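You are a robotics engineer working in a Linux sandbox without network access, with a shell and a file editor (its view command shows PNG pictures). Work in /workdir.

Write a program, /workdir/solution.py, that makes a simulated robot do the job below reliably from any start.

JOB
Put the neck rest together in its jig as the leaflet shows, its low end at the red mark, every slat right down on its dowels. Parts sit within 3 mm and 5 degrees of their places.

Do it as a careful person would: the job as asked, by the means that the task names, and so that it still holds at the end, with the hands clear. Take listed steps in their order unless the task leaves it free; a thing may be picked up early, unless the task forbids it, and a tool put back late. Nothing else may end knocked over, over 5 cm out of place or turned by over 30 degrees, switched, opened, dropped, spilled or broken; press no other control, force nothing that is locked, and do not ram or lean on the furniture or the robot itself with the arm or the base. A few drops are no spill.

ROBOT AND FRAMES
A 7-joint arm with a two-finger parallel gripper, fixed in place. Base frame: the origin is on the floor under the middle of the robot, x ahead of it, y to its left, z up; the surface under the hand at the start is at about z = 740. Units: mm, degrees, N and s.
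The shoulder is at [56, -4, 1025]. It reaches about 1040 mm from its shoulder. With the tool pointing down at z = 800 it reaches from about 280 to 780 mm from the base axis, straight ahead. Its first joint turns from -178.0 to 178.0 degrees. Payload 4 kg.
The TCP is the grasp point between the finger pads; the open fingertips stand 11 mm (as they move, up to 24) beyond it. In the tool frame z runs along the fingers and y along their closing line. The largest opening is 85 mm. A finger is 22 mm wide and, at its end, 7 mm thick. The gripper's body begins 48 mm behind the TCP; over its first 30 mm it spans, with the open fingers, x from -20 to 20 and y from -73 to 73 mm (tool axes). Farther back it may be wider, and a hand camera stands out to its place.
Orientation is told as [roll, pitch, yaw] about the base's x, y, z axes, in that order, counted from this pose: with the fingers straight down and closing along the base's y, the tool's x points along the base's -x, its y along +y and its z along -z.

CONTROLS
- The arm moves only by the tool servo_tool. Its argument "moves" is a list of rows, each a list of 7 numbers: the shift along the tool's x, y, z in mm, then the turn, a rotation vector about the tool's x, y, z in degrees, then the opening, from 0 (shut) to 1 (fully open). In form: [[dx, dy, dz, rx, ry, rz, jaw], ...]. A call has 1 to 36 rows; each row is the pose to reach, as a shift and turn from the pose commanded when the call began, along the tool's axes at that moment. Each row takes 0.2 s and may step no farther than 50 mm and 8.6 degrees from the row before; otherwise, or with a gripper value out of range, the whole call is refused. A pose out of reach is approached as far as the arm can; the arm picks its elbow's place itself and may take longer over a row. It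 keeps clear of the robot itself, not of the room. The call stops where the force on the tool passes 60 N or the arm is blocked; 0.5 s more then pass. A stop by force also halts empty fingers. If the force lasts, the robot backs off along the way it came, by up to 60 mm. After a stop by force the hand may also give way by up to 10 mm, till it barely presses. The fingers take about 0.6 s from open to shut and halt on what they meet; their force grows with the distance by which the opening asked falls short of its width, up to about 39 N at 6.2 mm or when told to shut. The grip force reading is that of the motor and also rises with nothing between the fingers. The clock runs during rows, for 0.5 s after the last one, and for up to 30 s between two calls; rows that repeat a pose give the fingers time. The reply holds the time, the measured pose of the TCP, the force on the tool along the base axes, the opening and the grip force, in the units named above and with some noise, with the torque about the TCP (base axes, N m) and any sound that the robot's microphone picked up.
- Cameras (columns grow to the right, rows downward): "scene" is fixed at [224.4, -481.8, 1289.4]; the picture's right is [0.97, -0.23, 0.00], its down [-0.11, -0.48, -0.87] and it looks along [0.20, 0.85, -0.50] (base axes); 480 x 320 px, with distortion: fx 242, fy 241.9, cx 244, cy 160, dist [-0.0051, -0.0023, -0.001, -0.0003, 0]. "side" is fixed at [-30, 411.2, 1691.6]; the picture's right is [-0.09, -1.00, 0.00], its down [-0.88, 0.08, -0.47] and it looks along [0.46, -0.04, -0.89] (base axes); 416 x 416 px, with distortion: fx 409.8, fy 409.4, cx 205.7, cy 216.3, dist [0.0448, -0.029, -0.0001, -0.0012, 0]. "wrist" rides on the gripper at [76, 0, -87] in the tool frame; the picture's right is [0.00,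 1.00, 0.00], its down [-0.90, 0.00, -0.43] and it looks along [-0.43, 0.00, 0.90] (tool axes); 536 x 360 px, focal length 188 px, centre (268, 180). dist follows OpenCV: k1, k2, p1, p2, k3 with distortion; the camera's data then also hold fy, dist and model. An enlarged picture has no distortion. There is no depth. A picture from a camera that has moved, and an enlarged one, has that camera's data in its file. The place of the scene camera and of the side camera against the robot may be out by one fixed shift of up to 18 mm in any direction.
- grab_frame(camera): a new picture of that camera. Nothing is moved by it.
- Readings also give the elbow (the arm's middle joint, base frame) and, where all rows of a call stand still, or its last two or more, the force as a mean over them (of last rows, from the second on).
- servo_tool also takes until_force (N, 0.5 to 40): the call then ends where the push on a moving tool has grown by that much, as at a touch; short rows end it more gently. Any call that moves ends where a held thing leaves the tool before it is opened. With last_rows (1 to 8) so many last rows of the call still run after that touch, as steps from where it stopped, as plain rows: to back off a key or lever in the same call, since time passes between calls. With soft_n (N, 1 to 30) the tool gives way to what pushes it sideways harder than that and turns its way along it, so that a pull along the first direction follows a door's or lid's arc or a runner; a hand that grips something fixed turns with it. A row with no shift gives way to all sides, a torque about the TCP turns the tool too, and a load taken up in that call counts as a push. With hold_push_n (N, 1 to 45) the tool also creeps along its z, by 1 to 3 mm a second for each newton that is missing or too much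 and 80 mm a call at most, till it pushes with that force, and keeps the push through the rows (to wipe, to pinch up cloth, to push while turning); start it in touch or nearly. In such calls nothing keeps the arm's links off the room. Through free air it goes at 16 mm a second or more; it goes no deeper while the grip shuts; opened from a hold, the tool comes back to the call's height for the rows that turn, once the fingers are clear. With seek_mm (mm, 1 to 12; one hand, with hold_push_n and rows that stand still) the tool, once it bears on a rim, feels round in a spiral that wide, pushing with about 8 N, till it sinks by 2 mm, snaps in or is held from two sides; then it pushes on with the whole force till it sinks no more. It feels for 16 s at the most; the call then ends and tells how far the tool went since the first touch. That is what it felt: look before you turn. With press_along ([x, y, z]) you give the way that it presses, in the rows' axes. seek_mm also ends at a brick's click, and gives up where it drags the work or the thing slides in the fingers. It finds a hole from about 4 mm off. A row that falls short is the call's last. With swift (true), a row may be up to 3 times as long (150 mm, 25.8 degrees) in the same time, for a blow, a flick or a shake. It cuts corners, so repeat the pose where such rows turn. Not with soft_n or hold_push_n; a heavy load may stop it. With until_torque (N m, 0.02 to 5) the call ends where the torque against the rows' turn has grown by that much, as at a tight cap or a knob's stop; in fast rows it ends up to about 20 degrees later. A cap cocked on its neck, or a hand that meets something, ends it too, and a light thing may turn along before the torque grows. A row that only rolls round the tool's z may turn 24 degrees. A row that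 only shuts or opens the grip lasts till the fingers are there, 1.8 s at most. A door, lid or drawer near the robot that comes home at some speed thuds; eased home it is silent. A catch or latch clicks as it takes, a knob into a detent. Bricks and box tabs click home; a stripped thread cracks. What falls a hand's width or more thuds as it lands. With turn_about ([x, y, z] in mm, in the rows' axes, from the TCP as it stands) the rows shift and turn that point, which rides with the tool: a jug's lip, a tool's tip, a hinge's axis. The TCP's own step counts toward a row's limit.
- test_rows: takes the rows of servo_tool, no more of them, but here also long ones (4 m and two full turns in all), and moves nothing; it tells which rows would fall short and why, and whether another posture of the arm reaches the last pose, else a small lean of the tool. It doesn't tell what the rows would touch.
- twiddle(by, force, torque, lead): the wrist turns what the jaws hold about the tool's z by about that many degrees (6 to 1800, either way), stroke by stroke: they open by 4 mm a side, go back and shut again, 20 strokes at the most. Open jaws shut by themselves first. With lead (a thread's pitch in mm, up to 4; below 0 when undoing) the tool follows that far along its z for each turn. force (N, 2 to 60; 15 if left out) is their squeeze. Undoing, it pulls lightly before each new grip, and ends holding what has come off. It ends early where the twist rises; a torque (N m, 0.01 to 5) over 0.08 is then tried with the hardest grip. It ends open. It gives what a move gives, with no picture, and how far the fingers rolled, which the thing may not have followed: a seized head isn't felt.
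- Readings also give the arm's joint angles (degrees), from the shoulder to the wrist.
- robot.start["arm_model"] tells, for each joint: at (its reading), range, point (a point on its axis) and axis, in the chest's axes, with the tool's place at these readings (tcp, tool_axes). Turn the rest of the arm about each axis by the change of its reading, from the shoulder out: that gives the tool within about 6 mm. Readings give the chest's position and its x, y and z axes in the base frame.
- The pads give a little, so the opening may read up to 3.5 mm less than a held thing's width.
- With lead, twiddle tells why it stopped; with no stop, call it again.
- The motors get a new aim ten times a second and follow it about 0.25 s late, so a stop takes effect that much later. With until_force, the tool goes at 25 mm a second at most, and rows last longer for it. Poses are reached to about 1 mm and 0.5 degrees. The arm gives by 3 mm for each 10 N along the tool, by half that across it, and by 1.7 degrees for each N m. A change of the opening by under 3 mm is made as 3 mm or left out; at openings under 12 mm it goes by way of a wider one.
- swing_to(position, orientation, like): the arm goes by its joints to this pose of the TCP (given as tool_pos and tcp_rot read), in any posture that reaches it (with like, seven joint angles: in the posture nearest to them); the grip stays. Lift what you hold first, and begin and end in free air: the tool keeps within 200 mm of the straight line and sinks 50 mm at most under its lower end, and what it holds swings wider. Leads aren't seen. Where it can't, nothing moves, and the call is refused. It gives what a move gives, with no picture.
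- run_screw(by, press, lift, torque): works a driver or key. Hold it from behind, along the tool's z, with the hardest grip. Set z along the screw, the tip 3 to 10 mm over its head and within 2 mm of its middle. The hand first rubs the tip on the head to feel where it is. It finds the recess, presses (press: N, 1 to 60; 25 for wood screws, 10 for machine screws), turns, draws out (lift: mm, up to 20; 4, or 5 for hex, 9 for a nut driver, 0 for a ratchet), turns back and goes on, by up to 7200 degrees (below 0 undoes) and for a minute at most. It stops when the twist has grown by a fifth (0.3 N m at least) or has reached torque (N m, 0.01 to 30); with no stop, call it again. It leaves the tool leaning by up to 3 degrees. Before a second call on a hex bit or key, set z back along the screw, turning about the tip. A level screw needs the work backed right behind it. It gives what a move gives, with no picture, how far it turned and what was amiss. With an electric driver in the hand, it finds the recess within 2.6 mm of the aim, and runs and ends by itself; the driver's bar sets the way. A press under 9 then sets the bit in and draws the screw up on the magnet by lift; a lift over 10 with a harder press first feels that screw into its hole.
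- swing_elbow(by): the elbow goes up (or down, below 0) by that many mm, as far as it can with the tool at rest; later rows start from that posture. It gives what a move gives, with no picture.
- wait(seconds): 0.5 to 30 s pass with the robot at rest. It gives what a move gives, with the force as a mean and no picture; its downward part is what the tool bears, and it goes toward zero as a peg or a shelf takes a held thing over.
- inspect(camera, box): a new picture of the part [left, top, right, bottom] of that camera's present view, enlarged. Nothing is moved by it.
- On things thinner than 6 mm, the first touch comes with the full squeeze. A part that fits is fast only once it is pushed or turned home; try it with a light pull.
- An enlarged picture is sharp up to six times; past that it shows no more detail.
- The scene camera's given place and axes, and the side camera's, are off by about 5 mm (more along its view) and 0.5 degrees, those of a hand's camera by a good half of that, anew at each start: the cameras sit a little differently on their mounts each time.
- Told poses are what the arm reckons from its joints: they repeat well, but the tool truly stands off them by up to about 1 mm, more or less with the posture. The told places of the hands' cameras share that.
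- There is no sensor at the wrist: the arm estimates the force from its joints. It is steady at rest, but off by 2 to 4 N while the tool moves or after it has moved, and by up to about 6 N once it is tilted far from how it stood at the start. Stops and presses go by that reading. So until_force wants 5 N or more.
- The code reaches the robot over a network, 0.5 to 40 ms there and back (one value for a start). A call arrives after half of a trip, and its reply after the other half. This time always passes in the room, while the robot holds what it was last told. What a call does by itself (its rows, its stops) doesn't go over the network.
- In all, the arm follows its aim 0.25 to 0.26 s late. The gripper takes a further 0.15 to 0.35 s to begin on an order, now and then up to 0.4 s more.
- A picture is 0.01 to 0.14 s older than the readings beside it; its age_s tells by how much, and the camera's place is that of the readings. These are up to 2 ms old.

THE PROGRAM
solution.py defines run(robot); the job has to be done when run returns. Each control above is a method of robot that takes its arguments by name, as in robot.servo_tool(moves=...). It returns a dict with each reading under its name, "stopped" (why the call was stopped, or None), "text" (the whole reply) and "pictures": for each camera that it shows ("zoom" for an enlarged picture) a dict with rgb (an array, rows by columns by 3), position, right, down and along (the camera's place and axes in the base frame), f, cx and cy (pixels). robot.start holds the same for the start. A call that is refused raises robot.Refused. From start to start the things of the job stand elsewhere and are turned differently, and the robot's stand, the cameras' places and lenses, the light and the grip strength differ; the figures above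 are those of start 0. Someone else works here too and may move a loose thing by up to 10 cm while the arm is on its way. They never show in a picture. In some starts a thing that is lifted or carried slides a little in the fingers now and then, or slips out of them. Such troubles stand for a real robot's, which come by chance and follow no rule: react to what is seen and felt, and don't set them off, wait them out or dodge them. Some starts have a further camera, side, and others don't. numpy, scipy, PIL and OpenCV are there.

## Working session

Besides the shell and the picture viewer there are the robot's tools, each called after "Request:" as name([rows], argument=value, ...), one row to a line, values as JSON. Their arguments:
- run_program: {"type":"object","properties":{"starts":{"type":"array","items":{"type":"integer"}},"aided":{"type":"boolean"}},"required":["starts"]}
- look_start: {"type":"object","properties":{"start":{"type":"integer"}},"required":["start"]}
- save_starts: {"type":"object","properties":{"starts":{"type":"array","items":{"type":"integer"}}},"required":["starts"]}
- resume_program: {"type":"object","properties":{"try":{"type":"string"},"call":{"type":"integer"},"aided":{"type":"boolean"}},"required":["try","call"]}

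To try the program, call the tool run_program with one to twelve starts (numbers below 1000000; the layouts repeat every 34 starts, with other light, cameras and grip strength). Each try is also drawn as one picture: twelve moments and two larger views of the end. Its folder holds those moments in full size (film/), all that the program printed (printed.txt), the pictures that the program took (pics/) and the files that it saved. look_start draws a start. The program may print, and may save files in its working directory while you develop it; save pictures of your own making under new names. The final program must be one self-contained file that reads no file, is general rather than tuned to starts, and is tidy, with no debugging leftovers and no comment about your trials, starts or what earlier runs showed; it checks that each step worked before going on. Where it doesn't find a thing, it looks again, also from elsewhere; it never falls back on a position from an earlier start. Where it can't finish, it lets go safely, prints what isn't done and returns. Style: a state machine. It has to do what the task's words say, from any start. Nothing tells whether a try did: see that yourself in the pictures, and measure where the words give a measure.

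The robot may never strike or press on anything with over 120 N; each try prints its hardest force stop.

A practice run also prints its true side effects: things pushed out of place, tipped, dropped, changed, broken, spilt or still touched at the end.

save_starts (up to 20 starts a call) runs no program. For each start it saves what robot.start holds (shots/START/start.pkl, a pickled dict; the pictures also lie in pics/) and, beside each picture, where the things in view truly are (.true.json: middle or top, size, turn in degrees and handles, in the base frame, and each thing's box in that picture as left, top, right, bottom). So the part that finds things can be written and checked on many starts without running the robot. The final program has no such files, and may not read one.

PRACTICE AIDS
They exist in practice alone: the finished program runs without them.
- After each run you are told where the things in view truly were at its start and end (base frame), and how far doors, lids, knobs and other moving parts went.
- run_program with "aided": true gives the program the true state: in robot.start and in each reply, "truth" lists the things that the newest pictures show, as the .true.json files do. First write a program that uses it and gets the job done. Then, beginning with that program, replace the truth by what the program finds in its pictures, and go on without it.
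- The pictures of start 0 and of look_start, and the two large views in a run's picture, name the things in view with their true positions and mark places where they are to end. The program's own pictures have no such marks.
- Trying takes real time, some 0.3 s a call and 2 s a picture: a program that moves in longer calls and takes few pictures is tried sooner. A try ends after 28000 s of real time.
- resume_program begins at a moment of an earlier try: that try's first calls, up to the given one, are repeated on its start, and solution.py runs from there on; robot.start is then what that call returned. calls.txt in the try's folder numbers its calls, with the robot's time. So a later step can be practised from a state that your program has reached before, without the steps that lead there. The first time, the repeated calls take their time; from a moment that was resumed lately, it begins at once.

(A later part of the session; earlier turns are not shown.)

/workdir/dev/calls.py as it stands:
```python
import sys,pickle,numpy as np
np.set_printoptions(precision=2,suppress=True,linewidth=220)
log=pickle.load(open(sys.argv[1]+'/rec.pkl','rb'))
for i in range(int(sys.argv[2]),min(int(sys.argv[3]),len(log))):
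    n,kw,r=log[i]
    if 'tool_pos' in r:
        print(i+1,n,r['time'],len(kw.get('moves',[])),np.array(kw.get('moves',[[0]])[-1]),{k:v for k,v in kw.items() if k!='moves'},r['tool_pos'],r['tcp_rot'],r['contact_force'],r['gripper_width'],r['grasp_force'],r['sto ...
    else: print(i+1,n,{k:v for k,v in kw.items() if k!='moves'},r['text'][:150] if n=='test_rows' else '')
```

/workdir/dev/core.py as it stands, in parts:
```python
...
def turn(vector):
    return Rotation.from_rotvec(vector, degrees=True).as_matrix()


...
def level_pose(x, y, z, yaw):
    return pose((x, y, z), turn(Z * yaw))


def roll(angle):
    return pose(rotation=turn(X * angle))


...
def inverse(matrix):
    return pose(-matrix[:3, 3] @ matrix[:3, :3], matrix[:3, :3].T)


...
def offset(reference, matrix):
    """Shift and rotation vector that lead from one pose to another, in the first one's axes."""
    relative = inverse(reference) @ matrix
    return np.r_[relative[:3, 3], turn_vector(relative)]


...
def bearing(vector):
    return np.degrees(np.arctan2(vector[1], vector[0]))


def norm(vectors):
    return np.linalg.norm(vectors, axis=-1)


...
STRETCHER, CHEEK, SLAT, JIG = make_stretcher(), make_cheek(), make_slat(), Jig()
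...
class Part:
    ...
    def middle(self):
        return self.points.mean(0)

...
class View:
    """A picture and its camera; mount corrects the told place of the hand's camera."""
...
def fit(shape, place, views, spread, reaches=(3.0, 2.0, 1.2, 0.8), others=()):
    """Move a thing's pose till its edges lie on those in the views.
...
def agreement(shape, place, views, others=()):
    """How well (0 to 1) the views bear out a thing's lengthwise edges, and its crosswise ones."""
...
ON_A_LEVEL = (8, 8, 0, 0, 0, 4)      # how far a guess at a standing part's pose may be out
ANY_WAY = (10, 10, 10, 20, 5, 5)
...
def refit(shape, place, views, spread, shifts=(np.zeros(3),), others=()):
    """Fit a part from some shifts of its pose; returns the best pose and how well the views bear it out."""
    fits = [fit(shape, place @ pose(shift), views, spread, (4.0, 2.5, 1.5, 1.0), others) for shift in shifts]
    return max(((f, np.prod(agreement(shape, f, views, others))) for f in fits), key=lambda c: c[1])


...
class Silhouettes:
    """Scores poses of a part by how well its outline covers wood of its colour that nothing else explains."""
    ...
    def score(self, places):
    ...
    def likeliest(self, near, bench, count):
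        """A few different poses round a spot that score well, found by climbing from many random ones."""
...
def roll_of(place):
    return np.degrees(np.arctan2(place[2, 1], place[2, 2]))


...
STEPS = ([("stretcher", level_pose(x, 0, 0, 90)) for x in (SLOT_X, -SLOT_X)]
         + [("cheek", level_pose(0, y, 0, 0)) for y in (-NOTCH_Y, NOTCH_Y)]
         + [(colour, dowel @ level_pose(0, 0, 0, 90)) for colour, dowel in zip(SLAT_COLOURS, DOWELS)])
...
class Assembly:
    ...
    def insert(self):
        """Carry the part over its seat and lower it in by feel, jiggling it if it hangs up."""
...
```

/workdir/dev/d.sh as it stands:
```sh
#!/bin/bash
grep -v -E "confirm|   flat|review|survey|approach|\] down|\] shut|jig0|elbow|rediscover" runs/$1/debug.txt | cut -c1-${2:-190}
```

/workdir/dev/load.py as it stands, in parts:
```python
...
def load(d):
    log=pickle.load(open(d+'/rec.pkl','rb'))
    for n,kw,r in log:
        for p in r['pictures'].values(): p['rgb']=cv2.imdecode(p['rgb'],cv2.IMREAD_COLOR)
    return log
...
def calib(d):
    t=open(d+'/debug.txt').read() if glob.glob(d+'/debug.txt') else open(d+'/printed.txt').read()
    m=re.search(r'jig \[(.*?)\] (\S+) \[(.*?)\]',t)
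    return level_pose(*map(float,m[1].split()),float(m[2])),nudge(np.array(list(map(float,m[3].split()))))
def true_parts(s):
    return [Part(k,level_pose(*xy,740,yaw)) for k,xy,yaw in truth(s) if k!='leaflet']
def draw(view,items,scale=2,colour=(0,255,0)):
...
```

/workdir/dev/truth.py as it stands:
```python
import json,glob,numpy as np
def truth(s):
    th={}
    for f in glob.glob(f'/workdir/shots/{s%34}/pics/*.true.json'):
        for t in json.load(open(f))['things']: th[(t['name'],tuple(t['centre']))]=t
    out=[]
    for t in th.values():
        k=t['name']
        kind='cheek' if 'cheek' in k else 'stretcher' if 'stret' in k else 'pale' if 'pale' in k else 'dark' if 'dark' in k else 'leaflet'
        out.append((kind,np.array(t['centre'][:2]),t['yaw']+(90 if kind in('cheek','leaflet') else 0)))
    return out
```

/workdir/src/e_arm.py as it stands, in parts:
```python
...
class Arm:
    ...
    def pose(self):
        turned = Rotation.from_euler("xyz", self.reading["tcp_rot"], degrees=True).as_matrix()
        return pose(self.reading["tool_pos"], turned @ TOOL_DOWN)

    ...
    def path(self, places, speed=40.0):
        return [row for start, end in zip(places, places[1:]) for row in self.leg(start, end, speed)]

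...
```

```bash
cd /workdir && dev/d.sh 021_start2 170 | awk '/== step 6/{f=1} f' | cut -c1-200 | head -70
```

```text
[239] == step 6 pale [259.16 588.98 739.68] roll 0.0 hand [-7.26  0.   27.75] [ 0.31 -0.   -0.95] 39.0 1.94 True 0 0
[249] taken [ 0.93  0.24  0.    0.   -0.    0.05] 0.4
[249] HELD pale [259.66 588.65 747.24] 50.03 0.42
[249]    truth pale drilled slat in part [-0.28 -0.68  0.76] in tool [-0.03  0.68 -0.81] 50.0 0
[250] route 12.0 8.0 23 27
[252] FORCED DROP 21 21 37.3 [337.06 366.41 849.96]
[260] astray pale [573.89 551.72 739.68] -44.89 0.0 possible 1.0 sil [0.49] [0.4  0.31 0.27 0.26 0.23 0.22]
[260] in place dark [-0.51 -0.48  0.09  0.   -0.01 -0.08] 0.32
[260] in place pale [ 0.04  0.19  0.01 -0.    0.   -0.06] 0.41
[260] route 8.0 2.0 18 22
[264] astray pale [0.09 0.08 0.07 0.05 0.04 0.04]
[264] route 8.0 0.0 20 24
[268] astray pale [582.94  90.97 779.17] -136.82 -87.37 possible 1.0 sil [0.36] [0.17 0.09 0.   0.   0.   0.  ]
[268] == step 6 pale [582.94  90.97 779.17] roll -87.37 hand [  7.45 -26.84   7.5 ] [-0.31  0.95 -0.  ] 25.0 15.6 False -90 -50
[279] astray pale [0.04 0.   0.   0.   0.   0.  ]
[279] route 16.0 14.0 29 33
[284] astray pale [0.07 0.06 0.06 0.05 0.05 0.04]
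[284] route 8.0 0.0 20 28
[288] astray pale [0.07 0.05 0.02 0.   0.   0.  ]
[288] route 12.0 10.0 31 32
[292] astray pale [341.83 973.1  786.4 ] -42.51 5.91 possible 1.0 sil [0.35] [0.19 0.18 0.13 0.13 0.1  0.1 ]
[292] == step 6 pale [580.36 156.27 739.68] roll -0.0 hand [-7.26  0.   31.25] [ 0.31 -0.   -0.95] 37.0 4.77 True 0 0
[301] taken [ 1.05  0.61  0.    0.   -0.   -0.13] 0.41
[301] HELD pale [579.15 156.77 747.11] 44.69 0.0
[301]    truth pale drilled slat in part [-0.65 -0.45  0.88] in tool [-0.34  0.45 -1.04] 45.0 0
[304] in hand [ -0.01   0.53 -10.19] 0.07 [-1.97  0.71 -9.89 -0.02  1.32 -0.04] 0.29 28.8
[304] HELD pale [374.08 307.26 826.77] -44.16 16.13
[304]    truth pale drilled slat in part [ 0.71 -1.38  3.79] in tool [ 1.94  1.37 -3.33] -43.0 17
[307] insert True [ 0.51 -0.8  14.97 -0.07  0.06  0.01] [1.5, -3.1, 0.1] [97.2, 35.1, 51.2, 121.3, -12.5, 22.7, -91.5]
[308] jiggled [ 0.24  1.09 12.55  0.42 -0.12 -0.81] [0.0, -3.9, 8.1] None
[309] in hand [ 0.   -0.01 -8.02] 0.2 [ 2.27  1.06 -5.28 -0.04  5.91 -0.71] 0.41 28.8
[309] HELD pale [382.   307.06 813.68] -44.81 17.43
[309]    truth pale drilled slat in part [-3.65 -1.84  8.87] in tool [ 0.49  1.78 -9.59] -43.0 19
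[314] pressed 17.12
[315] pressed again 16.67
[324] in place dark [ 1.58 -0.75  0.13  0.   -0.07 -0.4 ] 0.34
[324] in place pale [-1.51  0.69  0.05 -0.    0.01 -0.19] 0.47
[324] == step 6 pale [379.7  307.67 806.13] roll 15.37 hand [-7.26  0.   34.25] [ 0.31 -0.   -0.95] 33.0 8.67 True 0 0
[324] route 16.0 0.0 26 32
[334] taken [ 3.42  1.99 -0.37  0.05 -0.28 -1.  ] 0.29
[334] HELD pale [380.51 307.47 813.13] -44.99 15.5
[334]    truth pale drilled slat in part [-0.41 -1.33  8.51] in tool [ 2.15  1.29 -8.25] -43.0 18
[337] in hand [-0.    0.41 -2.61] 0.25 [ 0.02  0.56 -2.15 -0.    0.66 -0.1 ] 0.27 28.8
[337] HELD pale [374.56 304.45 832.63] -44.96 16.11
[337]    truth pale drilled slat in part [-0.09 -1.89 11.34] in tool [  3.3    1.84 -10.86] -42.0 18
[339] insert False [ 0.2  -0.17  7.6   0.03  0.09 -0.14] [2.6, -2.4, 1.8] [86.3, 31.6, 35.9, 121.7, 7.4, 19.3, -110.0]
[344] pressed 12.4
[345] pressed again 11.57
[354] astray pale [372.6  302.31 808.94] -39.8 9.84 possible 1.0 sil [0.5] [0.46 0.46 0.46 0.45 0.45 0.44]
[354] in place dark [ 0.05 -0.51  0.09 -0.   -0.05 -0.29] 0.39
[354] in place pale [-0.77  0.66  0.05 -0.    0.03 -0.4 ] 0.48
[354] == step 6 pale [372.6  302.31 808.94] roll 9.84 hand [ 7.26 -0.   31.25] [-0.31  0.   -0.95] 39.0 4.59 True 0 0
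[361] taken [ 0.41  1.25 -0.2   0.03 -0.1  -0.58] 0.39
[361] HELD pale [372.55 301.33 816.36] -40.25 9.99
[361]    truth pale drilled slat in part [-0.88  0.25  0.56] in tool [ 1.01  0.26 -0.26] -40.0 9
[365] in hand [ 0.01 -0.84 -1.07] 0.33 [-0.2  -0.46 -2.13 -0.02  0.69  0.28] 0.36 28.8
[365] HELD pale [372.72 303.27 835.45] 135.55 15.83
[365]    truth pale drilled slat in part [0.33 0.52 0.72] in tool [-0.09  0.52 -0.78] 137.0 16
[370] insert True [ 0.01 -0.56 11.03 -0.34 -0.38  0.2 ] [0.3, -2.4, 3.7] [101.6, 42.3, 62.3, 121.4, -41.3, 26.2, -62.5]
[371] jiggled [-0.45 -1.01 10.1  -0.32 -0.06  0.18] [-0.6, -5.0, 6.1] None
[372] in hand [ 0.01 -1.73  5.85] 0.25 [-0.47 -1.27  4.4  -0.    0.83  0.43] 0.29 29.2
[372] HELD pale [378.67 307.75 822.22] 135.21 16.31
[372]    truth pale drilled slat in part [-0.04  2.05  6.63] in tool [ 2.09  2.11 -6.27] 138.0 17
[374] in hand [-0.    0.03 -0.1 ] 0.25 [-0.41  0.44 -1.47 -0.    0.58  0.34] 0.27 29.2
[374] HELD pale [373.72 303.54 832.23] 134.85 15.85
[374]    truth pale drilled slat in part [0.14 2.   6.57] in tool [ 1.9   2.06 -6.27] 137.0 16
[376] insert True [-0.67 -0.13 10.64 -0.58  0.13  0.33] [1.3, -2.2, 1.0] [101.3, 42.9, 61.1, 122.0, -41.8, 24.6, -62.7]
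[377] jiggled [-0.72 -0.34  9.54 -0.58  0.1   0.43] [-0.8, -5.5, 8.6] None
[378] in hand [ 0.    0.51 -5.69] 0.23 [-0.36  0.13 -4.43 -0.   -1.09 -0.35] 0.28 28.8
[378] HELD pale [379.29 307.99 809.78] 135.4 16.57
```

```bash
cd /workdir && awk '/== step 5/{f=1} f' runs/021_start7/debug.txt | grep -v -E "confirm|  flat" | cut -c1-200 | head -36; echo ......; awk '/== step 9/{f=1} f' runs/021_start6/debug.txt | grep -v -E "confirm|  flat" | cut -c1-200 | head -40
```

```text
[192] == step 5 dark [ 454.1  -361.42  739.5 ] roll 0.0 hand [-7.26  0.   27.75] [ 0.31 -0.   -0.95] 39.0 2.26 True 0 0
[194] approach [-0.32  0.09 -0.    0.    0.    0.  ] 0.6 [-53.0, 28.9, 2.9, 102.6, -24.8, 40.6, 72.3]
[196] approach [-0.23 -0.31 -0.    0.    0.   -0.01] 0.5 [-51.8, 41.3, -1.3, 102.6, -28.3, 27.5, 73.8]
[199] down [-0.65  0.66 -0.16 -0.11  0.1   0.03] 40.0
[200] shut 28.8 28.8 [-0.65  0.66 -0.48  0.16 -0.4   0.13]
[201] taken [ 0.57 -0.72 -0.   -0.    0.   -0.02] 0.41
[201] HELD dark [ 454.31 -362.5   746.89] -1.24 0.0
[201]    truth dark drilled slat in part [-0.3  -0.51  1.11] in tool [ 0.05  0.51 -1.15] -1.0 0
[202] route 4.0 1.0 21 25
[204] FORCED DROP 23 23 36.7 [446.59  -1.64 843.35]
[204] TROUBLE insert forced drop time: 442.3 | tool_pos: [441.8, -9.6, 871.3] | tcp_rot: [9.6, 15.6, -87.1] | contact_force: [-0.4, 0.5, -0.6] | mean force: [-0.4, 0.5, -0.63] | moment: [-0.21, -0.05,
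[205] route 18.0 1.0 29 34
[212] review dark [445.37  -1.41 850.74] False
[212] astray dark [437.03 -13.45 814.01] -90.5 -64.49 possible 1.0 sil [0.82] [0.45 0.45 0.45 0.41 0.41 0.41]
[212] rediscover dark [(array([443.8 , -13.52, 817.24]), -64.4916632652614, (0.6975710251109164, 0.5642287060151436))]
[212] in place pale [ 0.23 -0.56  0.04  0.    0.    0.02] 0.38
[212] survey [('dark', [-29.0, 344.0, -12.0]), ('pale', [-38.0, 269.0, -12.0]), ('pale', [-5.0, -308.0, -12.0]), ('pale', [28.0, -461.0, -12.0]), ('pale', [-20.0, -261.0, -12.0]), ('dark', [-37.0, -14
[212] == step 5 dark [437.03 -13.45 814.01] roll -64.49 hand [-10.2  -27.01   7.5 ] [ 0.42  0.91 -0.  ] 25.0 19.06 False -90 -50
[212] route 24.0 12.0 32 37
[215] approach [ 0.37 -0.16 -0.34 -0.   -0.41  0.2 ] 0.05 [96.3, 27.3, 78.7, 133.8, 11.8, 27.6, -128.0]
[215] TROUBLE approach the part is no longer where it was seen time: 481.6 | tool_pos: [393.9, 39.0, 924.2] | tcp_rot: [-27.5, 22.0, 78.5] | contact_force: [-0.1, -1.2, -0.5] | mean force: [-0.22, -1.
[218] straightened [-8.8, 9.6, -10.8, 93.3, 2.1, 77.2, -2.0] None
[218] route 7.0 2.0 12 15
[224] review dark [443.8  -13.52 817.24] [-1.5  -0.96  0.45 -0.64 -0.21 -0.38]
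[224] in place pale [ 0.04 -0.68  0.05  0.   -0.   -0.02] 0.36
[224] survey [('dark', [-29.0, 344.0, -12.0]), ('pale', [-38.0, 269.0, -12.0]), ('pale', [-5.0, -308.0, -12.0]), ('pale', [28.0, -461.0, -12.0]), ('pale', [-20.0, -261.0, -12.0]), ('dark', [-37.0, -13
[224] == step 5 dark [437.04 -11.95 815.08] roll -65.14 hand [  7.45 -26.84   7.5 ] [-0.31  0.95 -0.  ] 25.0 17.6 False -90 -50
[224] route 8.0 2.0 15 16
[226] approach [ 0.77  0.21  0.44  0.   -0.35  0.16] 0.04 [-70.2, 18.2, -46.8, 134.4, -36.9, 23.0, 153.1]
[226] TROUBLE approach the part is no longer where it was seen time: 513.9 | tool_pos: [403.7, -40.4, 903.4] | tcp_rot: [26.0, 16.0, -82.7] | contact_force: [-0.4, 0.2, 0.9] | mean force: [-0.43, 0.35
[227] route 26.0 20.0 35 40
[234] review dark [443.84 -11.99 818.23] [ 1.59  0.42 -0.25  0.33  0.12  0.27]
[234] in place pale [ 0.26 -0.7   0.05  0.    0.    0.03] 0.4
[234] review pale [ 455.19 -260.53  747.  ] [ 0.3  -0.38  0.   -0.    0.    0.29]
[234] review pale [435.71 269.57 747.  ] [-0.44  0.34  0.   -0.    0.   -0.09]
[234] survey [('dark', [-29.0, 344.0, -12.0]), ('pale', [-38.0, 269.0, -12.0]), ('pale', [-5.0, -308.0, -12.0]), ('pale', [28.0, -461.0, -12.0]), ('pale', [-19.0, -262.0, -12.0]), ('dark', [-37.0, -14
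......
[350] == step 9 dark [302.91 572.79 739.4 ] roll -0.0 hand [-7.26  0.   27.75] [ 0.31 -0.   -0.95] 39.0 1.79 True 0 0
[352] approach [-0.67 -0.09  0.   -0.    0.    0.02] 0.55 [67.4, 35.4, -9.0, 90.9, 21.4, 40.4, -44.0]
[354] approach [-0.4   0.3  -0.   -0.    0.    0.01] 0.43 [67.8, 47.2, -5.4, 88.5, 23.8, 30.2, -45.3]
[355] down [-0.35 -0.    0.35 -0.02  0.    0.07] 39.9
[356] shut 28.8 40.0 [-0.19  0.07  0.09 -0.02  0.    0.07]
[357] taken [ 0.98  0.17 -0.   -0.    0.   -0.04] 0.37
[357] HELD dark [302.79 573.17 746.6 ] 44.98 0.0
[357]    truth dark drilled slat in part [0.73 0.44 1.4 ] in tool [ 1.13 -0.44 -1.1 ] 45.0 0
[360] FORCED DROP 15 15 36.9 [505.   444.11 868.81]
[360] TROUBLE insert forced drop time: 767.7 | tool_pos: [495.5, 442.7, 896.4] | tcp_rot: [-8.5, 17.8, 160.3] | contact_force: [-0.9, 0.4, -0.9] | mean force: [-0.95, 0.39, -0.92] | moment: [-0.05, -0
[367] review dark [504.69 443.1  876.23] False
[367] astray dark [471.3  509.61 810.4 ] 167.04 44.18 possible 1.0 sil [0.88] [0.43 0.42 0.42 0.2  0.18 0.18]
[367] rediscover dark [(array([470.09, 515.25, 815.19]), 44.17586148784534, (0.6469112109039149, 0.6739796702081616))]
[367] in place pale [ 0.25  0.12 -0.05 -0.   -0.01 -0.02] 0.5
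[367] in place pale [ 0.08  0.19 -0.08  0.   -0.   -0.01] 0.56
[367] in place pale [ 0.34  0.97 -0.28  0.   -0.   -0.01] 0.57
[367] in place dark [-0.52 -0.87 -0.15 -0.    0.02 -0.1 ] 0.41
[367] in place pale [ 0.18  0.51 -0.04  0.    0.01  0.19] 0.53
[367] survey [('pale', [67.0, -460.0, -12.0]), ('dark', [70.0, 177.0, 59.0])] []
[367] == step 9 dark [471.3  509.61 810.4 ] roll 44.18 hand [-45.2   27.01   7.5 ] [ 0.42 -0.91 -0.  ] 19.0 43.09 False 90 50
[369] approach [-13.81   1.29   0.31   0.28  -0.39  -0.4 ] 0.03 [-2.2, 47.2, -52.5, 96.6, 9.0, 22.9, 149.8]
[369] TROUBLE approach the part is no longer where it was seen time: 799.2 | tool_pos: [491.5, 430.4, 920.0] | tcp_rot: [40.2, -8.5, 4.7] | contact_force: [-2.5, 0.9, -1.6] | mean force: [-2.14, 0.61,
[371] elbow [-7.4, 45.0, -56.5, 95.8, 8.4, 28.2, 151.3] [-0.5, 39.0, -42.1, 96.1, -16.6, 29.0, 172.2]
[371] route 2.0 2.0 44 44
[378] review dark [470.09 515.25 815.19] [-0.36  0.54  0.61  0.89  0.01 -0.06]
[378] in place pale [-0.03  0.13 -0.05  0.   -0.   -0.01] 0.5
[378] in place pale [-0.38  0.14 -0.06 -0.   -0.02 -0.05] 0.57
[378] survey [('pale', [67.0, -460.0, -12.0]), ('dark', [70.0, 177.0, 60.0])] []
[378] == step 9 dark [471.26 509.66 811.28] roll 45.04 hand [24.8  27.01  7.5 ] [ 0.42 -0.91 -0.  ] 19.0 36.13 False 90 50
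[380] approach [ 0.13  0.22 -0.12  0.16 -0.22 -0.22] 0.04 [-0.3, 39.2, -49.3, 108.2, -3.2, 15.7, 155.8]
[380] TROUBLE approach the part is no longer where it was seen time: 831.5 | tool_pos: [427.7, 419.6, 921.1] | tcp_rot: [39.3, -8.3, 4.4] | contact_force: [1.2, -1.4, -2.1] | mean force: [1.14, -1.44,
[382] elbow [-8.3, 37.6, -56.7, 107.5, 3.1, 21.2, 150.7] [-3.9, 33.9, -48.3, 107.6, -14.8, 21.9, 166.8]
[387] elbow [99.8, 51.0, 56.2, 52.4, -13.1, 84.6, -74.7] [87.5, 44.9, 20.3, 51.6, 14.2, 84.6, -89.5]
[391] review dark [470.1  515.38 816.  ] [-0.   -0.19 -0.38  0.42  0.17 -0.08]
[391] in place pale [ 0.01 -0.01  0.01 -0.   -0.03 -0.07] 0.58
[391] in place pale [ 0.25  0.62 -0.18  0.   -0.02 -0.07] 0.55
[391] in place dark [-0.52 -0.38 -0.07 -0.    0.02 -0.09] 0.42
[391] in place pale [ 0.16  0.14 -0.01  0.    0.01  0.17] 0.51
[391] survey [('pale', [67.0, -460.0, -12.0]), ('dark', [70.0, 177.0, 60.0])] []
[391] == step 9 dark [471.41 509.49 810.92] roll 45.5 hand [24.8  27.01  7.5 ] [ 0.42 -0.91 -0.  ] 19.0 36.11 False 90 50
```

```bash
cd /workdir && python3 dev/pp.py 021_start2:258,259,260,304 021_start7:210,215 021_start6:365,380 && python3 -c "
from PIL import Image; print(Image.open('/workdir/view/a.png').size)"; cat dev/pp.py; python3 dev/calls.py runs/021_start2 252 262 j
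```

```text
(1608, 1080)
from load import *
out=[]
for a in sys.argv[1:]:
    d,idx=a.split(':'); log=load('runs/'+d)
    for i in map(int,idx.split(',')):
        while not(log[i-1][0] in('inspect','grab_frame')): i+=1
        r=log[i-1][2]
        im=list(r['pictures'].values())[0]['rgb'][...,::-1].copy(); im=cv2.resize(im,(536,360))
        cv2.putText(im,f'{d}:{i}',(5,15),0,0.5,(255,0,0),1); out.append(im)
out+=[out[0]*0]*(-len(out)%3)
cv2.imwrite('view/a.png',np.vstack([np.hstack(out[i:i+3]) for i in range(0,len(out),3)]))
253 servo_tool 552.3 4 [0.   0.   0.   0.   0.   0.   0.53] {} [327.5, 363.1, 877.1] [-12.7, 17.7, 157.6] [2.8, -0.8, 0.4] 45.2 0.1 None [86.9, 25.7, 29.6, 117.6, 8.0, 24.9, -88.6]
254 servo_tool 553.6 4 [ 12.44   0.   -38.02   0.     0.     0.     0.53] {} [323.9, 355.0, 915.9] [-12.7, 17.7, 157.6] [2.5, -1.0, 0.0] 45.2 0.0 None [88.9, 20.2, 31.3, 116.2, 9.9, 31.5, -88.8]
255 servo_tool 556.9 14 [ -93.62  -27.71 -150.81  -11.42    4.39  -22.11    0.47] {} [196.5, 401.5, 1033.3] [7.1, 23.3, -179.2] [1.1, -0.3, -0.1] 40.0 0.1 None [97.7, 19.8, 13.5, 90.2, 19.9, 76.4, -91.1]
256 inspect {'camera': 'wrist', 'box': [100, 0, 421, 216]} 
257 servo_tool 561.4 20 [143.03  34.67  26.71  15.29 -22.18 -53.34   0.47] {} [337.0, 366.2, 1068.9] [-0.1, -4.2, -127.2] [0.4, -1.2, 0.7] 40.0 0.0 None [57.6, 23.6, 8.0, 72.4, -3.1, 88.3, 2.8]
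258 inspect {'camera': 'wrist', 'box': [98, 0, 421, 217]} 
259 servo_tool 566.0 20 [-54.56 134.3   39.37  15.09  22.25 -53.31   0.47] {} [409.4, 239.2, 1033.7] [-6.7, 23.1, -75.1] [0.6, -0.1, 1.0] 40.0 0.0 None [20.9, 19.3, 4.8, 90.4, -25.3, 78.4, 96.9]
260 inspect {'camera': 'wrist', 'box': [116, 0, 437, 216]} 
261 servo_tool 582.2 26 [ 440.04 -244.72   96.81  -25.75   -4.03   57.37    0.47] {} [53.5, 590.0, 1145.6] [-0.2, 14.9, -135.3] [0.4, -0.8, 1.6] 40.0 0.0 None [98.4, 33.0, 4.5, 44.7, 8.8, 92.6, -49.0]
262 inspect {'camera': 'wrist', 'box': [107, 0, 428, 216]} 
```

View /workdir/view/a.png

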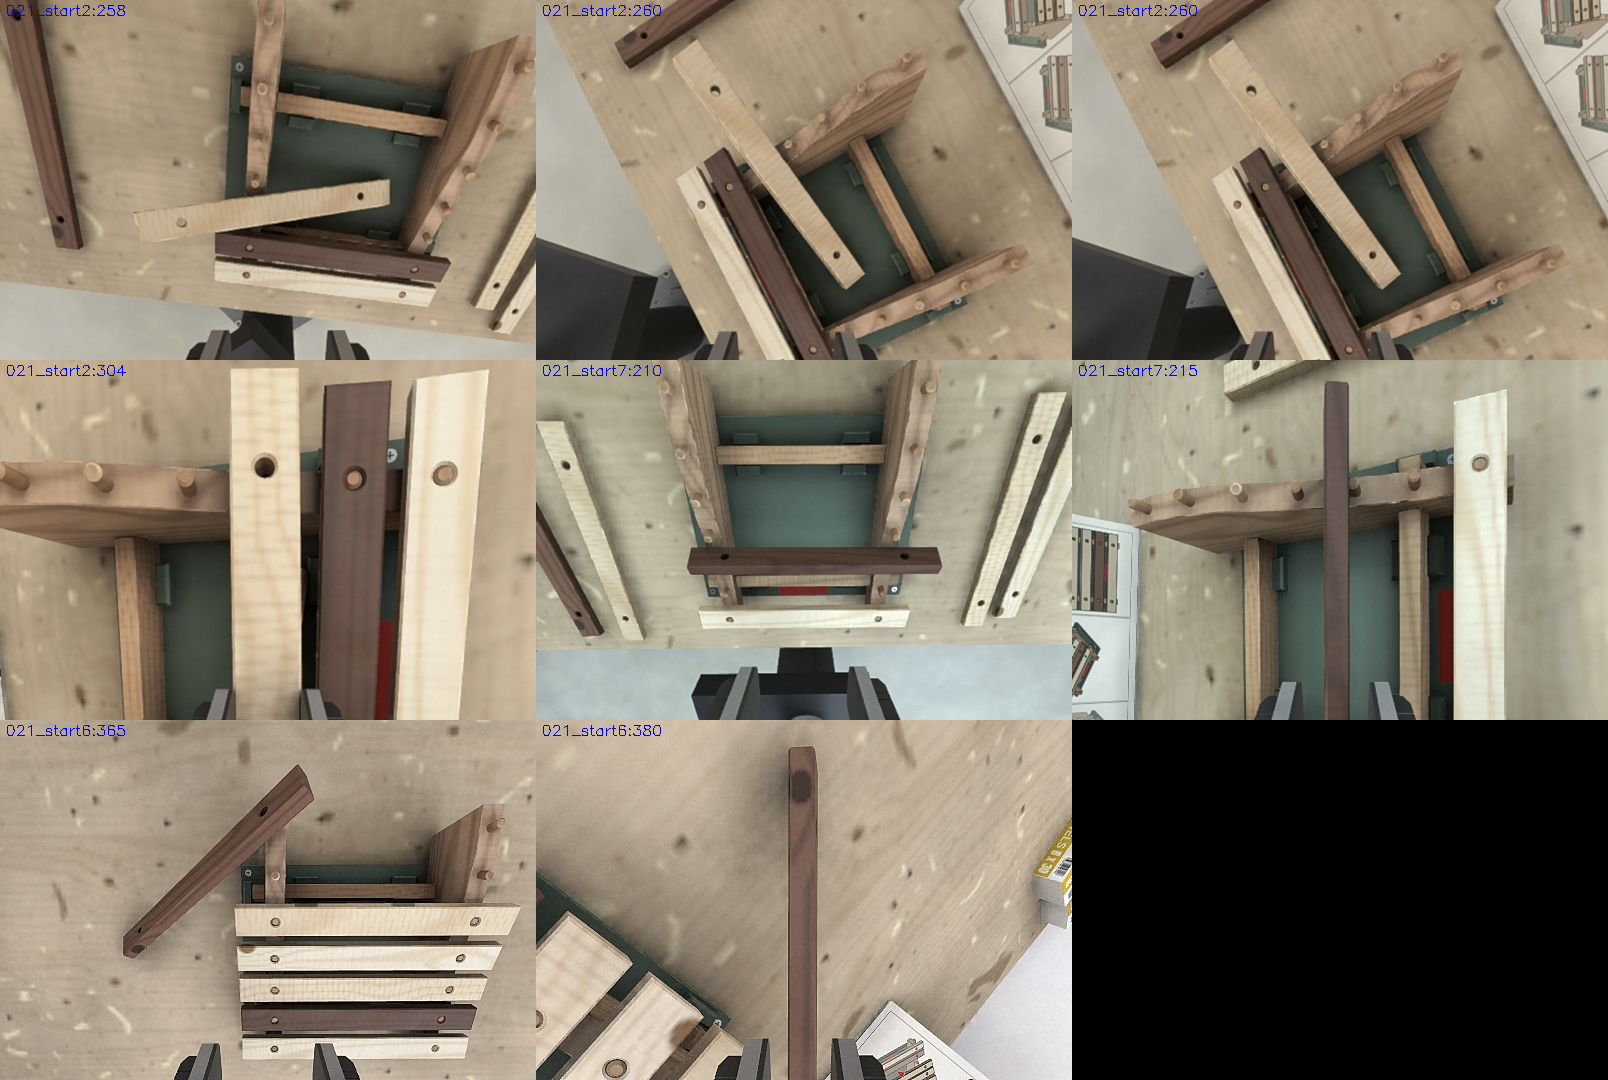

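```bash
cd /workdir && cat dev/load.py && cat dev/t7.py && grep -n "truth" -c runs/021_start2/debug.txt && python3 - <<'P'
import sys; sys.path.insert(0,'dev')
from load import *
log=load('runs/021_start2')
for i in (258,260):
    r=log[i-1][2]
    T=r['truth']; 
    for t in (T['things'] if isinstance(T,dict) else T): 
        if 'slat' in t['name']: print(t)
    print()
P
```

```text
import sys,pickle,glob,re,numpy as np,cv2
sys.path.insert(0,'/workdir/dev')
from core import *
from truth import truth
np.set_printoptions(precision=2,suppress=True,linewidth=200)
def load(d):
    log=pickle.load(open(d+'/rec.pkl','rb'))
    for n,kw,r in log:
        for p in r['pictures'].values(): p['rgb']=cv2.imdecode(p['rgb'],cv2.IMREAD_COLOR)
    return log
def pics(log):
    out=[];op=85
    for n,kw,r in log:
        op=r.get('gripper_width',op)
        if n in('inspect','grab_frame'):
            out.append((list(r['pictures'].values())[0],op))
    return out
def calib(d):
    t=open(d+'/debug.txt').read() if glob.glob(d+'/debug.txt') else open(d+'/printed.txt').read()
    m=re.search(r'jig \[(.*?)\] (\S+) \[(.*?)\]',t)
    return level_pose(*map(float,m[1].split()),float(m[2])),nudge(np.array(list(map(float,m[3].split()))))
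def true_parts(s):
    return [Part(k,level_pose(*xy,740,yaw)) for k,xy,yaw in truth(s) if k!='leaflet']
def draw(view,items,scale=2,colour=(0,255,0)):
    img=np.clip(np.exp(view.colour)-20,0,255).astype(np.uint8)[...,::-1]
    img=cv2.resize(img,None,fx=scale,fy=scale,interpolation=cv2.INTER_CUBIC)
    for it in items:
        shape,place=it[:2]; c=it[2] if len(it)>2 else colour
        e=Edges(view,shape,place,1)
        for p in e.pixels: cv2.circle(img,tuple(np.round(((p+.5)*scale-.5)*16).astype(int).tolist()),12,c,-1,cv2.LINE_AA,4)
    return img
from load import *
import time
d='runs/020_start6'; log=load(d); jig,m=calib(d)
vs=[View(log[i-1][2]['pictures']['zoom'],m,40) for i in (107,109,111)]
ps=true_parts(6); known=[Part('jig',jig)]+[p for p in ps if p.shape is SLAT]+[Part('stretcher',jig@STEPS[k][1]) for k in(0,1)]
print([t for t in log[110][2]['truth'] if 'cheek' in t['name']] if isinstance(log[110][2]['truth'],list) else [t for t in log[110][2]['truth']['things'] if 'cheek' in t['name']])
S=Silhouettes(vs,'cheek',known)
best=[]
for a in range(40,80,5):
    c=pose(Z*CHEEK.height/2); p=level_pose(635,249,799,45)@roll(a)@inverse(c)
    p=fit(CHEEK,p,vs,ANY_WAY,(7,4.5,3,2),known); best.append((np.prod(agreement(CHEEK,p,vs,known)),p))
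q,p=max(best,key=lambda c:c[0]); print(q,roll_of(p),p[:3,3],S.score(p[None]))
gs=S.likeliest(np.array([617,264.]),740,6)
for g in gs: print(g[:3,3],bearing(g[:3,0]),roll_of(g),S.score(g[None]))
cv2.imwrite('view/a.png',np.vstack([np.hstack([draw(v,[(CHEEK,p),(CHEEK,gs[0],(255,0,0))],1) for v in vs]),np.hstack([cv2.cvtColor((i*255).astype(np.uint8),cv2.COLOR_GRAY2BGR) for i in S.inner])]))
31
{'name': 'pale drilled slat', 'centre': [324.0, 255.0, 793.0], 'size': [280.0, 29.0, 15.0], 'yaw': -45.0, 'tilt': 5, 'foot_top_z': [785.0, 802.0]}
{'name': 'dark drilled slat', 'centre': [351.0, 282.0, 798.0], 'size': [280.0, 29.0, 15.0], 'yaw': -45.0, 'tilt': 10, 'foot_top_z': [788.0, 808.0]}
{'name': 'pale drilled slat', 'centre': [580.0, 156.0, 747.0], 'size': [280.0, 29.0, 15.0], 'yaw': 45.0, 'tilt': 0, 'foot_top_z': [740.0, 755.0]}
{'name': 'pale drilled slat', 'centre': [589.0, 94.0, 747.0], 'size': [280.0, 29.0, 15.0], 'yaw': 43.0, 'tilt': 0, 'foot_top_z': [740.0, 755.0]}
{'name': 'pale drilled slat', 'centre': [334.0, 370.0, 812.0], 'size': [280.0, 29.0, 15.0], 'yaw': -34.0, 'tilt': 23, 'foot_top_z': [752.0, 871.0]}
{'name': 'dark drilled slat', 'centre': [167.0, 586.0, 747.0], 'size': [280.0, 29.0, 15.0], 'yaw': 45.0, 'tilt': 0, 'foot_top_z': [740.0, 755.0]}
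{'name': 'pale drilled slat', 'centre': [719.0, -7.0, 747.0], 'size': [280.0, 29.0, 15.0], 'yaw': -124.0, 'tilt': 0, 'foot_top_z': [740.0, 755.0]}

{'name': 'pale drilled slat', 'centre': [324.0, 255.0, 793.0], 'size': [280.0, 29.0, 15.0], 'yaw': -45.0, 'tilt': 5, 'foot_top_z': [785.0, 802.0]}
{'name': 'dark drilled slat', 'centre': [351.0, 282.0, 798.0], 'size': [280.0, 29.0, 15.0], 'yaw': -45.0, 'tilt': 10, 'foot_top_z': [788.0, 808.0]}
{'name': 'pale drilled slat', 'centre': [580.0, 156.0, 747.0], 'size': [280.0, 29.0, 15.0], 'yaw': 45.0, 'tilt': 0, 'foot_top_z': [740.0, 755.0]}
{'name': 'pale drilled slat', 'centre': [589.0, 94.0, 747.0], 'size': [280.0, 29.0, 15.0], 'yaw': 43.0, 'tilt': 0, 'foot_top_z': [740.0, 755.0]}
{'name': 'pale drilled slat', 'centre': [334.0, 370.0, 812.0], 'size': [280.0, 29.0, 15.0], 'yaw': -34.0, 'tilt': 23, 'foot_top_z': [752.0, 871.0]}
{'name': 'dark drilled slat', 'centre': [167.0, 586.0, 747.0], 'size': [280.0, 29.0, 15.0], 'yaw': 45.0, 'tilt': 0, 'foot_top_z': [740.0, 755.0]}
{'name': 'pale drilled slat', 'centre': [719.0, -7.0, 747.0], 'size': [280.0, 29.0, 15.0], 'yaw': -124.0, 'tilt': 0, 'foot_top_z': [740.0, 755.0]}
```

```bash
cd /workdir && cat > dev/t8.py <<'P'
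from load import *
import time
d='runs/021_start2'; log=load(d); jig,m=calib(d)
vs=[View(log[i-1][2]['pictures']['zoom'],m,40) for i in (256,258,260)]
ps=[p for p in true_parts(2) if p.shape is SLAT and norm(p.middle[:2]-(510,182))>20 and norm(p.middle[:2]-(705,108))>20 and norm(p.middle[:2]-(259,588))>20]
known=[Part('jig',jig)]+ps+[Part(k,jig@p) for k,p in STEPS[:6]]
S=Silhouettes(vs,'pale',known)
best=[]
for a in (-23,23):
  for r in (-20,0,20):
    c=pose(Z*7.5); p=level_pose(334,370,812,-34)@pose(rotation=turn(Y*a))@roll(r)@inverse(c)
    p=fit(SLAT,p,vs,ANY_WAY,(7,4.5,3,2),known); best.append((np.prod(agreement(SLAT,p,vs,known)),p))
q,p=max(best,key=lambda c:c[0]); print(q,roll_of(p),p[:3,3],p[:3,0],S.score(p[None]))
t=time.time();gs=S.likeliest(np.array([337,366.]),740,6);print(time.time()-t)
for g in gs: print(g[:3,3],bearing(g[:3,0]),g[2,0],roll_of(g),S.score(g[None]))
cv2.imwrite('view/a.png',np.vstack([np.hstack([draw(v,[(SLAT,p),(SLAT,gs[0],(255,0,0))],1) for v in vs]),np.hstack([cv2.cvtColor((i*255).astype(np.uint8),cv2.COLOR_GRAY2BGR) for i in S.inner])]))
P
python3 dev/t8.py
```

```text
0.44403707532358155 -9.693703939628698 [331.9  371.09 804.68] [ 0.77 -0.52 -0.36] [0.4]
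0.431382417678833
[495.11 557.3  795.53] 93.38596318971307 -0.6643586021598993 15.106707152902592 [0.56]
[526.68 520.04 803.18] -33.774042718261 -0.26429499837555737 -71.33222139691915 [0.54]
[519.79 511.05 842.76] -57.235504192296155 0.27305677936417533 94.69341645543476 [0.53]
[522.26 503.82 822.31] -45.34380116169988 -0.006115349350625006 -75.07780611683789 [0.53]
[501.26 538.1  811.1 ] -49.131410110168495 0.0903671787478234 -26.568503129044313 [0.53]
[527.79 523.7  821.22] -30.89926913867409 -0.3225022595521273 101.07773232486059 [0.52]
```

View /workdir/view/a.png

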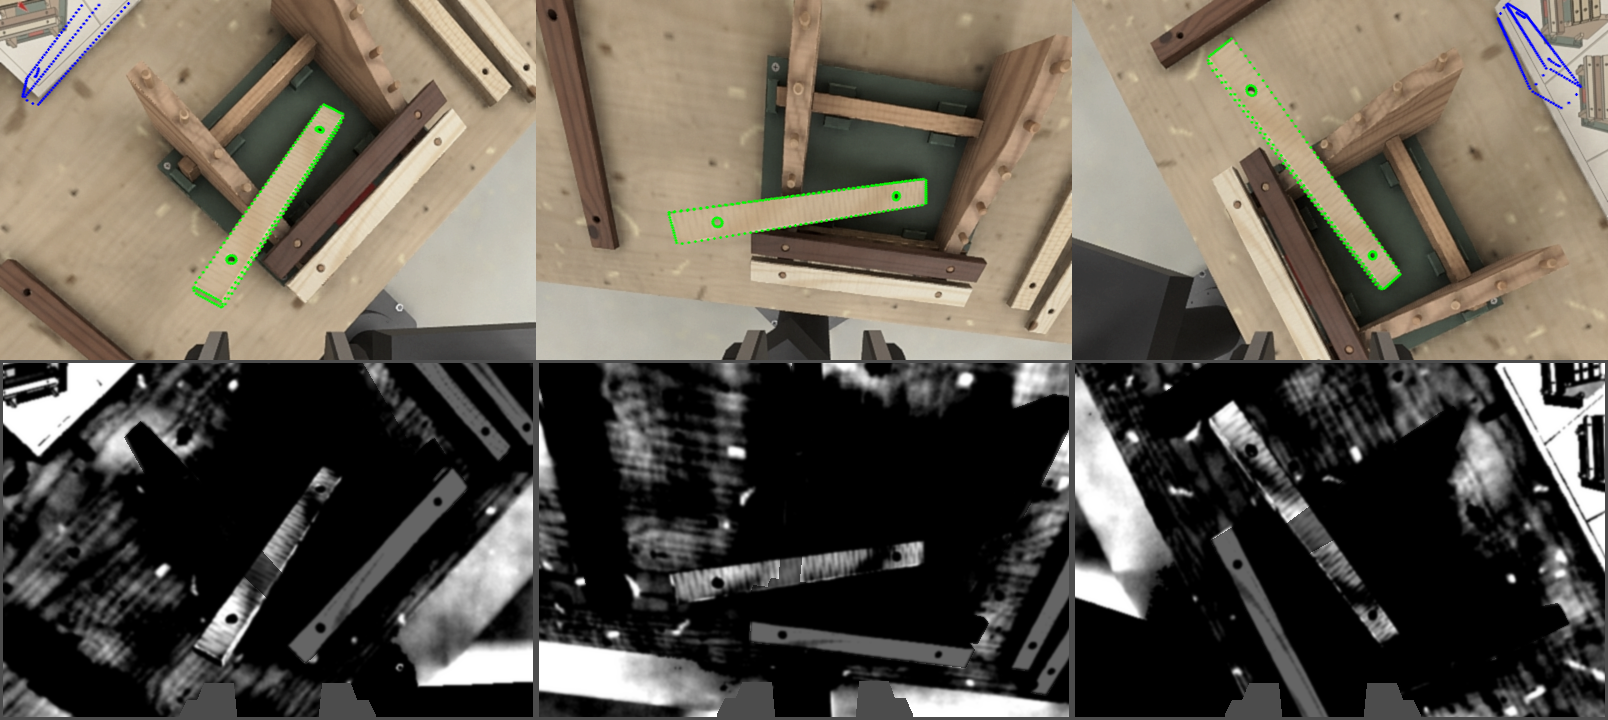

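```bash
cd /workdir && cat > dev/t9.py <<'P'
from load import *
out=[]
for d,i,place,k in (('runs/021_start7',215,level_pose(437.03,-13.45,814.01,-90.5)@roll(-64.49),5),('runs/021_start7',226,level_pose(437.04,-11.95,815.08,-90.5)@roll(-65.14),5)):
    log=load(d); jig,m=calib(d)
    v=View(log[i-1][2]['pictures']['zoom'],m,25)
    known=[Part('jig',jig)]+[Part(kk,jig@p) for kk,p in STEPS[:k]]
    p,q=refit(SLAT,place,[v],ON_A_LEVEL,[X*x for x in (0,-8,8)],known)
    print(q,agreement(SLAT,p,[v],known),offset(place,p))
    out.append(draw(v,[(SLAT,p)],2)[:,300:800])
cv2.imwrite('view/a.png',np.hstack(out))
P
python3 dev/t9.py
```

```text
0.047641403732658044 (np.float64(0.5418667863763874), np.float64(0.08792087821298154)) [-0.01 -0.18 -0.38  0.   -0.31  0.15]
0.045135773466117086 (np.float64(0.4732383565384726), np.float64(0.09537640565795454)) [ 1.07  0.21  0.45  0.   -0.46  0.21]
```

View /workdir/view/a.png

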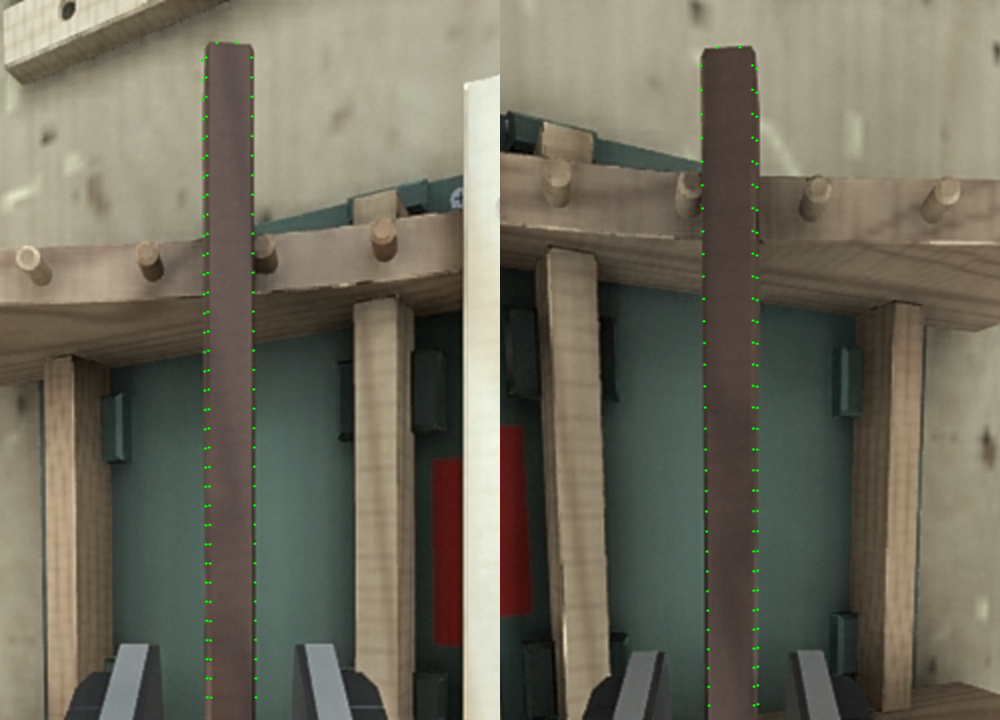

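```bash
cd /workdir && grep -n "cannot rise" runs/021_start2/debug.txt | head -1 | cut -c1-60; python3 dev/calls.py runs/021_start2 380 400 j | cut -c1-260; grep -h "route" runs/021_start*/debug.txt | awk '{print $3,$4}' | sort | uniq -c | sort -k1 -n -r | head -30
```

```text
345:[393] TROUBLE search the arm cannot rise time: 884.4 | t
381 servo_tool 867.7 4 [0. 0. 0. 0. 0. 0. 0.] {} [363.8, 303.0, 849.2] [-16.8, 17.8, 130.7] [-0.1, -4.0, 0.3] 29.2 29.9 None [103.7, 41.3, 64.4, 122.2, -39.4, 26.8, -63.9]
382 servo_tool 869.2 12 [-8.06 -0.01 24.4   0.    0.    0.    0.  ] {'until_force': 15} [364.3, 303.4, 848.2] [-16.8, 17.8, 130.7] [0.4, -3.7, 0.8] 28.8 29.5 stopped in row 5: the force on the tool changed by as much as was asked; the commanded pose now lies o
383 servo_tool 870.4 11 [-7.7  -0.01 23.33  0.    0.    0.    0.  ] {'until_force': 15} [364.3, 303.4, 848.1] [-16.9, 17.8, 130.7] [1.2, -2.5, 0.2] 28.8 29.9 stopped in row 4: the force on the tool changed by as much as was asked; the commanded pose now lies o
384 servo_tool 874.7 19 [0. 0. 0. 0. 0. 0. 0.] {'hold_push_n': 10, 'press_along': [-0.31357607070372134, 0.001235972641580324, 0.9495622782385807]} [364.2, 303.1, 847.2] [-16.5, 17.8, 130.6] [-3.2, -4.7, 8.5] 29.2 29.9 None [103.2, 41.6, 63.9, 121.8, -39.2, 27
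385 servo_tool 876.0 4 [  5.02   0.09 -15.19   0.     0.     0.     0.  ] {} [362.5, 301.3, 860.8] [-16.9, 17.9, 130.4] [3.9, 0.2, -2.7] 29.2 30.3 None [105.5, 40.4, 66.8, 122.0, -37.4, 28.4, -65.3]
386 servo_tool 877.7 4 [0.   0.   0.   0.   0.   0.   0.44] {} [362.5, 301.3, 860.7] [-16.9, 17.9, 130.4] [1.0, 0.3, 0.2] 38.0 0.1 None [105.4, 40.4, 66.8, 122.0, -37.4, 28.4, -65.3]
387 servo_tool 879.4 4 [ 12.79   0.   -37.9    0.     0.     0.     0.44] {} [355.0, 293.0, 899.1] [-17.0, 17.8, 130.4] [3.2, -0.1, 1.3] 38.0 0.1 None [110.5, 34.9, 71.9, 121.4, -26.9, 32.3, -72.8]
388 swing_elbow 880.4 0 [0] {'by': 200} [354.9, 293.1, 899.1] [-16.9, 17.9, 130.4] [2.2, -0.5, 0.4] 38.0 0.0 None [109.4, 33.5, 69.4, 121.3, -23.1, 31.4, -76.6]
389 servo_tool 881.6 22 [ -55.23  -50.78 -166.65  -13.79   -6.19  -53.4     0.47] {} [354.9, 293.1, 899.1] [-16.9, 17.9, 130.4] [2.1, -0.5, 0.3] 40.9 0.1 None [109.4, 33.5, 69.4, 121.3, -23.1, 31.4, -76.6]
390 servo_tool 882.3 5 [ 16.9  -15.21 -50.08   0.     0.     0.     0.47] {} [354.9, 293.1, 899.1] [-16.9, 17.9, 130.4] [2.1, -0.5, 0.3] 40.9 0.0 None [109.4, 33.5, 69.4, 121.3, -23.1, 31.4, -76.6]
391 servo_tool 883.0 5 [ 16.9  -15.21 -50.08   0.     0.     0.     0.47] {} [354.9, 293.1, 899.1] [-16.9, 17.9, 130.4] [2.2, -0.5, 0.3] 40.9 0.1 None [109.4, 33.5, 69.4, 121.3, -23.1, 31.4, -76.6]
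392 servo_tool 883.7 5 [ 16.9  -15.21 -50.08   0.     0.     0.     0.47] {} [354.9, 293.1, 899.1] [-16.9, 17.9, 130.4] [2.1, -0.6, 0.3] 40.9 0.0 None [109.4, 33.5, 69.4, 121.3, -23.1, 31.4, -76.6]
393 servo_tool 884.4 5 [ 16.9  -15.21 -50.08   0.     0.     0.     0.47] {} [354.9, 293.1, 899.1] [-16.9, 17.9, 130.4] [2.1, -0.5, 0.3] 40.9 0.1 None [109.4, 33.5, 69.4, 121.3, -23.1, 31.4, -76.6]
394 servo_tool 885.9 4 [0.   0.   0.   0.   0.   0.   0.58] {} [354.9, 293.1, 899.1] [-16.9, 17.9, 130.4] [2.2, -0.6, 0.3] 48.8 0.0 None [109.4, 33.5, 69.4, 121.3, -23.1, 31.4, -76.6]
395 servo_tool 886.6 4 [ 12.79   0.   -37.9   -0.    -0.     0.     0.58] {} [354.9, 293.1, 899.1] [-16.9, 17.9, 130.4] [2.2, -0.5, 0.4] 48.8 0.2 None [109.4, 33.5, 69.4, 121.3, -23.1, 31.4, -76.6]
396 swing_elbow 887.4 0 [0] {'by': 200} [354.9, 293.1, 899.1] [-16.9, 17.9, 130.4] [2.1, -0.5, 0.3] 48.8 0.0 None [109.4, 33.5, 69.4, 121.3, -23.1, 31.4, -76.6]
397 servo_tool 888.6 14 [ -97.39   -5.01 -167.35   -6.2     6.19  -25.74    0.47] {} [354.9, 293.1, 899.1] [-16.9, 17.9, 130.4] [2.2, -0.6, 0.4] 40.0 0.1 None [109.4, 33.5, 69.4, 121.3, -23.1, 31.4, -76.6]
398 servo_tool 889.3 5 [ 16.9  -15.21 -50.08   0.     0.     0.     0.47] {} [354.9, 293.1, 899.1] [-16.9, 17.9, 130.4] [2.1, -0.5, 0.4] 40.0 0.2 None [109.4, 33.5, 69.4, 121.3, -23.1, 31.4, -76.6]
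399 servo_tool 890.0 5 [ 16.9  -15.21 -50.08   0.     0.     0.     0.47] {} [354.9, 293.1, 899.1] [-16.9, 17.9, 130.4] [2.2, -0.5, 0.4] 40.0 0.0 None [109.4, 33.5, 69.4, 121.3, -23.1, 31.4, -76.6]
400 servo_tool 890.8 5 [ 16.9  -15.21 -50.08   0.     0.     0.     0.47] {} [354.9, 293.1, 899.1] [-16.9, 17.9, 130.4] [2.2, -0.6, 0.4] 40.0 0.1 None [109.4, 33.5, 69.4, 121.3, -23.1, 31.4, -76.6]
      7 8.0 0.0
      5 22.0 11.0
      3 7.0 0.0
      3 24.0 14.0
      2 9.0 5.0
      2 8.0 2.0
      2 6.0 0.0
      2 5.0 1.0
      2 4.0 0.0
      2 3.0 1.0
      2 27.0 14.0
      2 24.0 13.0
      2 2.0 0.0
      2 15.0 7.0
      2 12.0 5.0
      2 10.0 1.0
      2 1.0 0.0
      1 9.0 6.0
      1 9.0 2.0
      1 7.0 2.0
      1 7.0 1.0
      1 6.0 3.0
      1 5.0 3.0
      1 4.0 2.0
      1 4.0 1.0
      1 27.0 16.0
      1 26.0 20.0
      1 26.0 14.0
      1 26.0 0.0
      1 24.0 12.0
```

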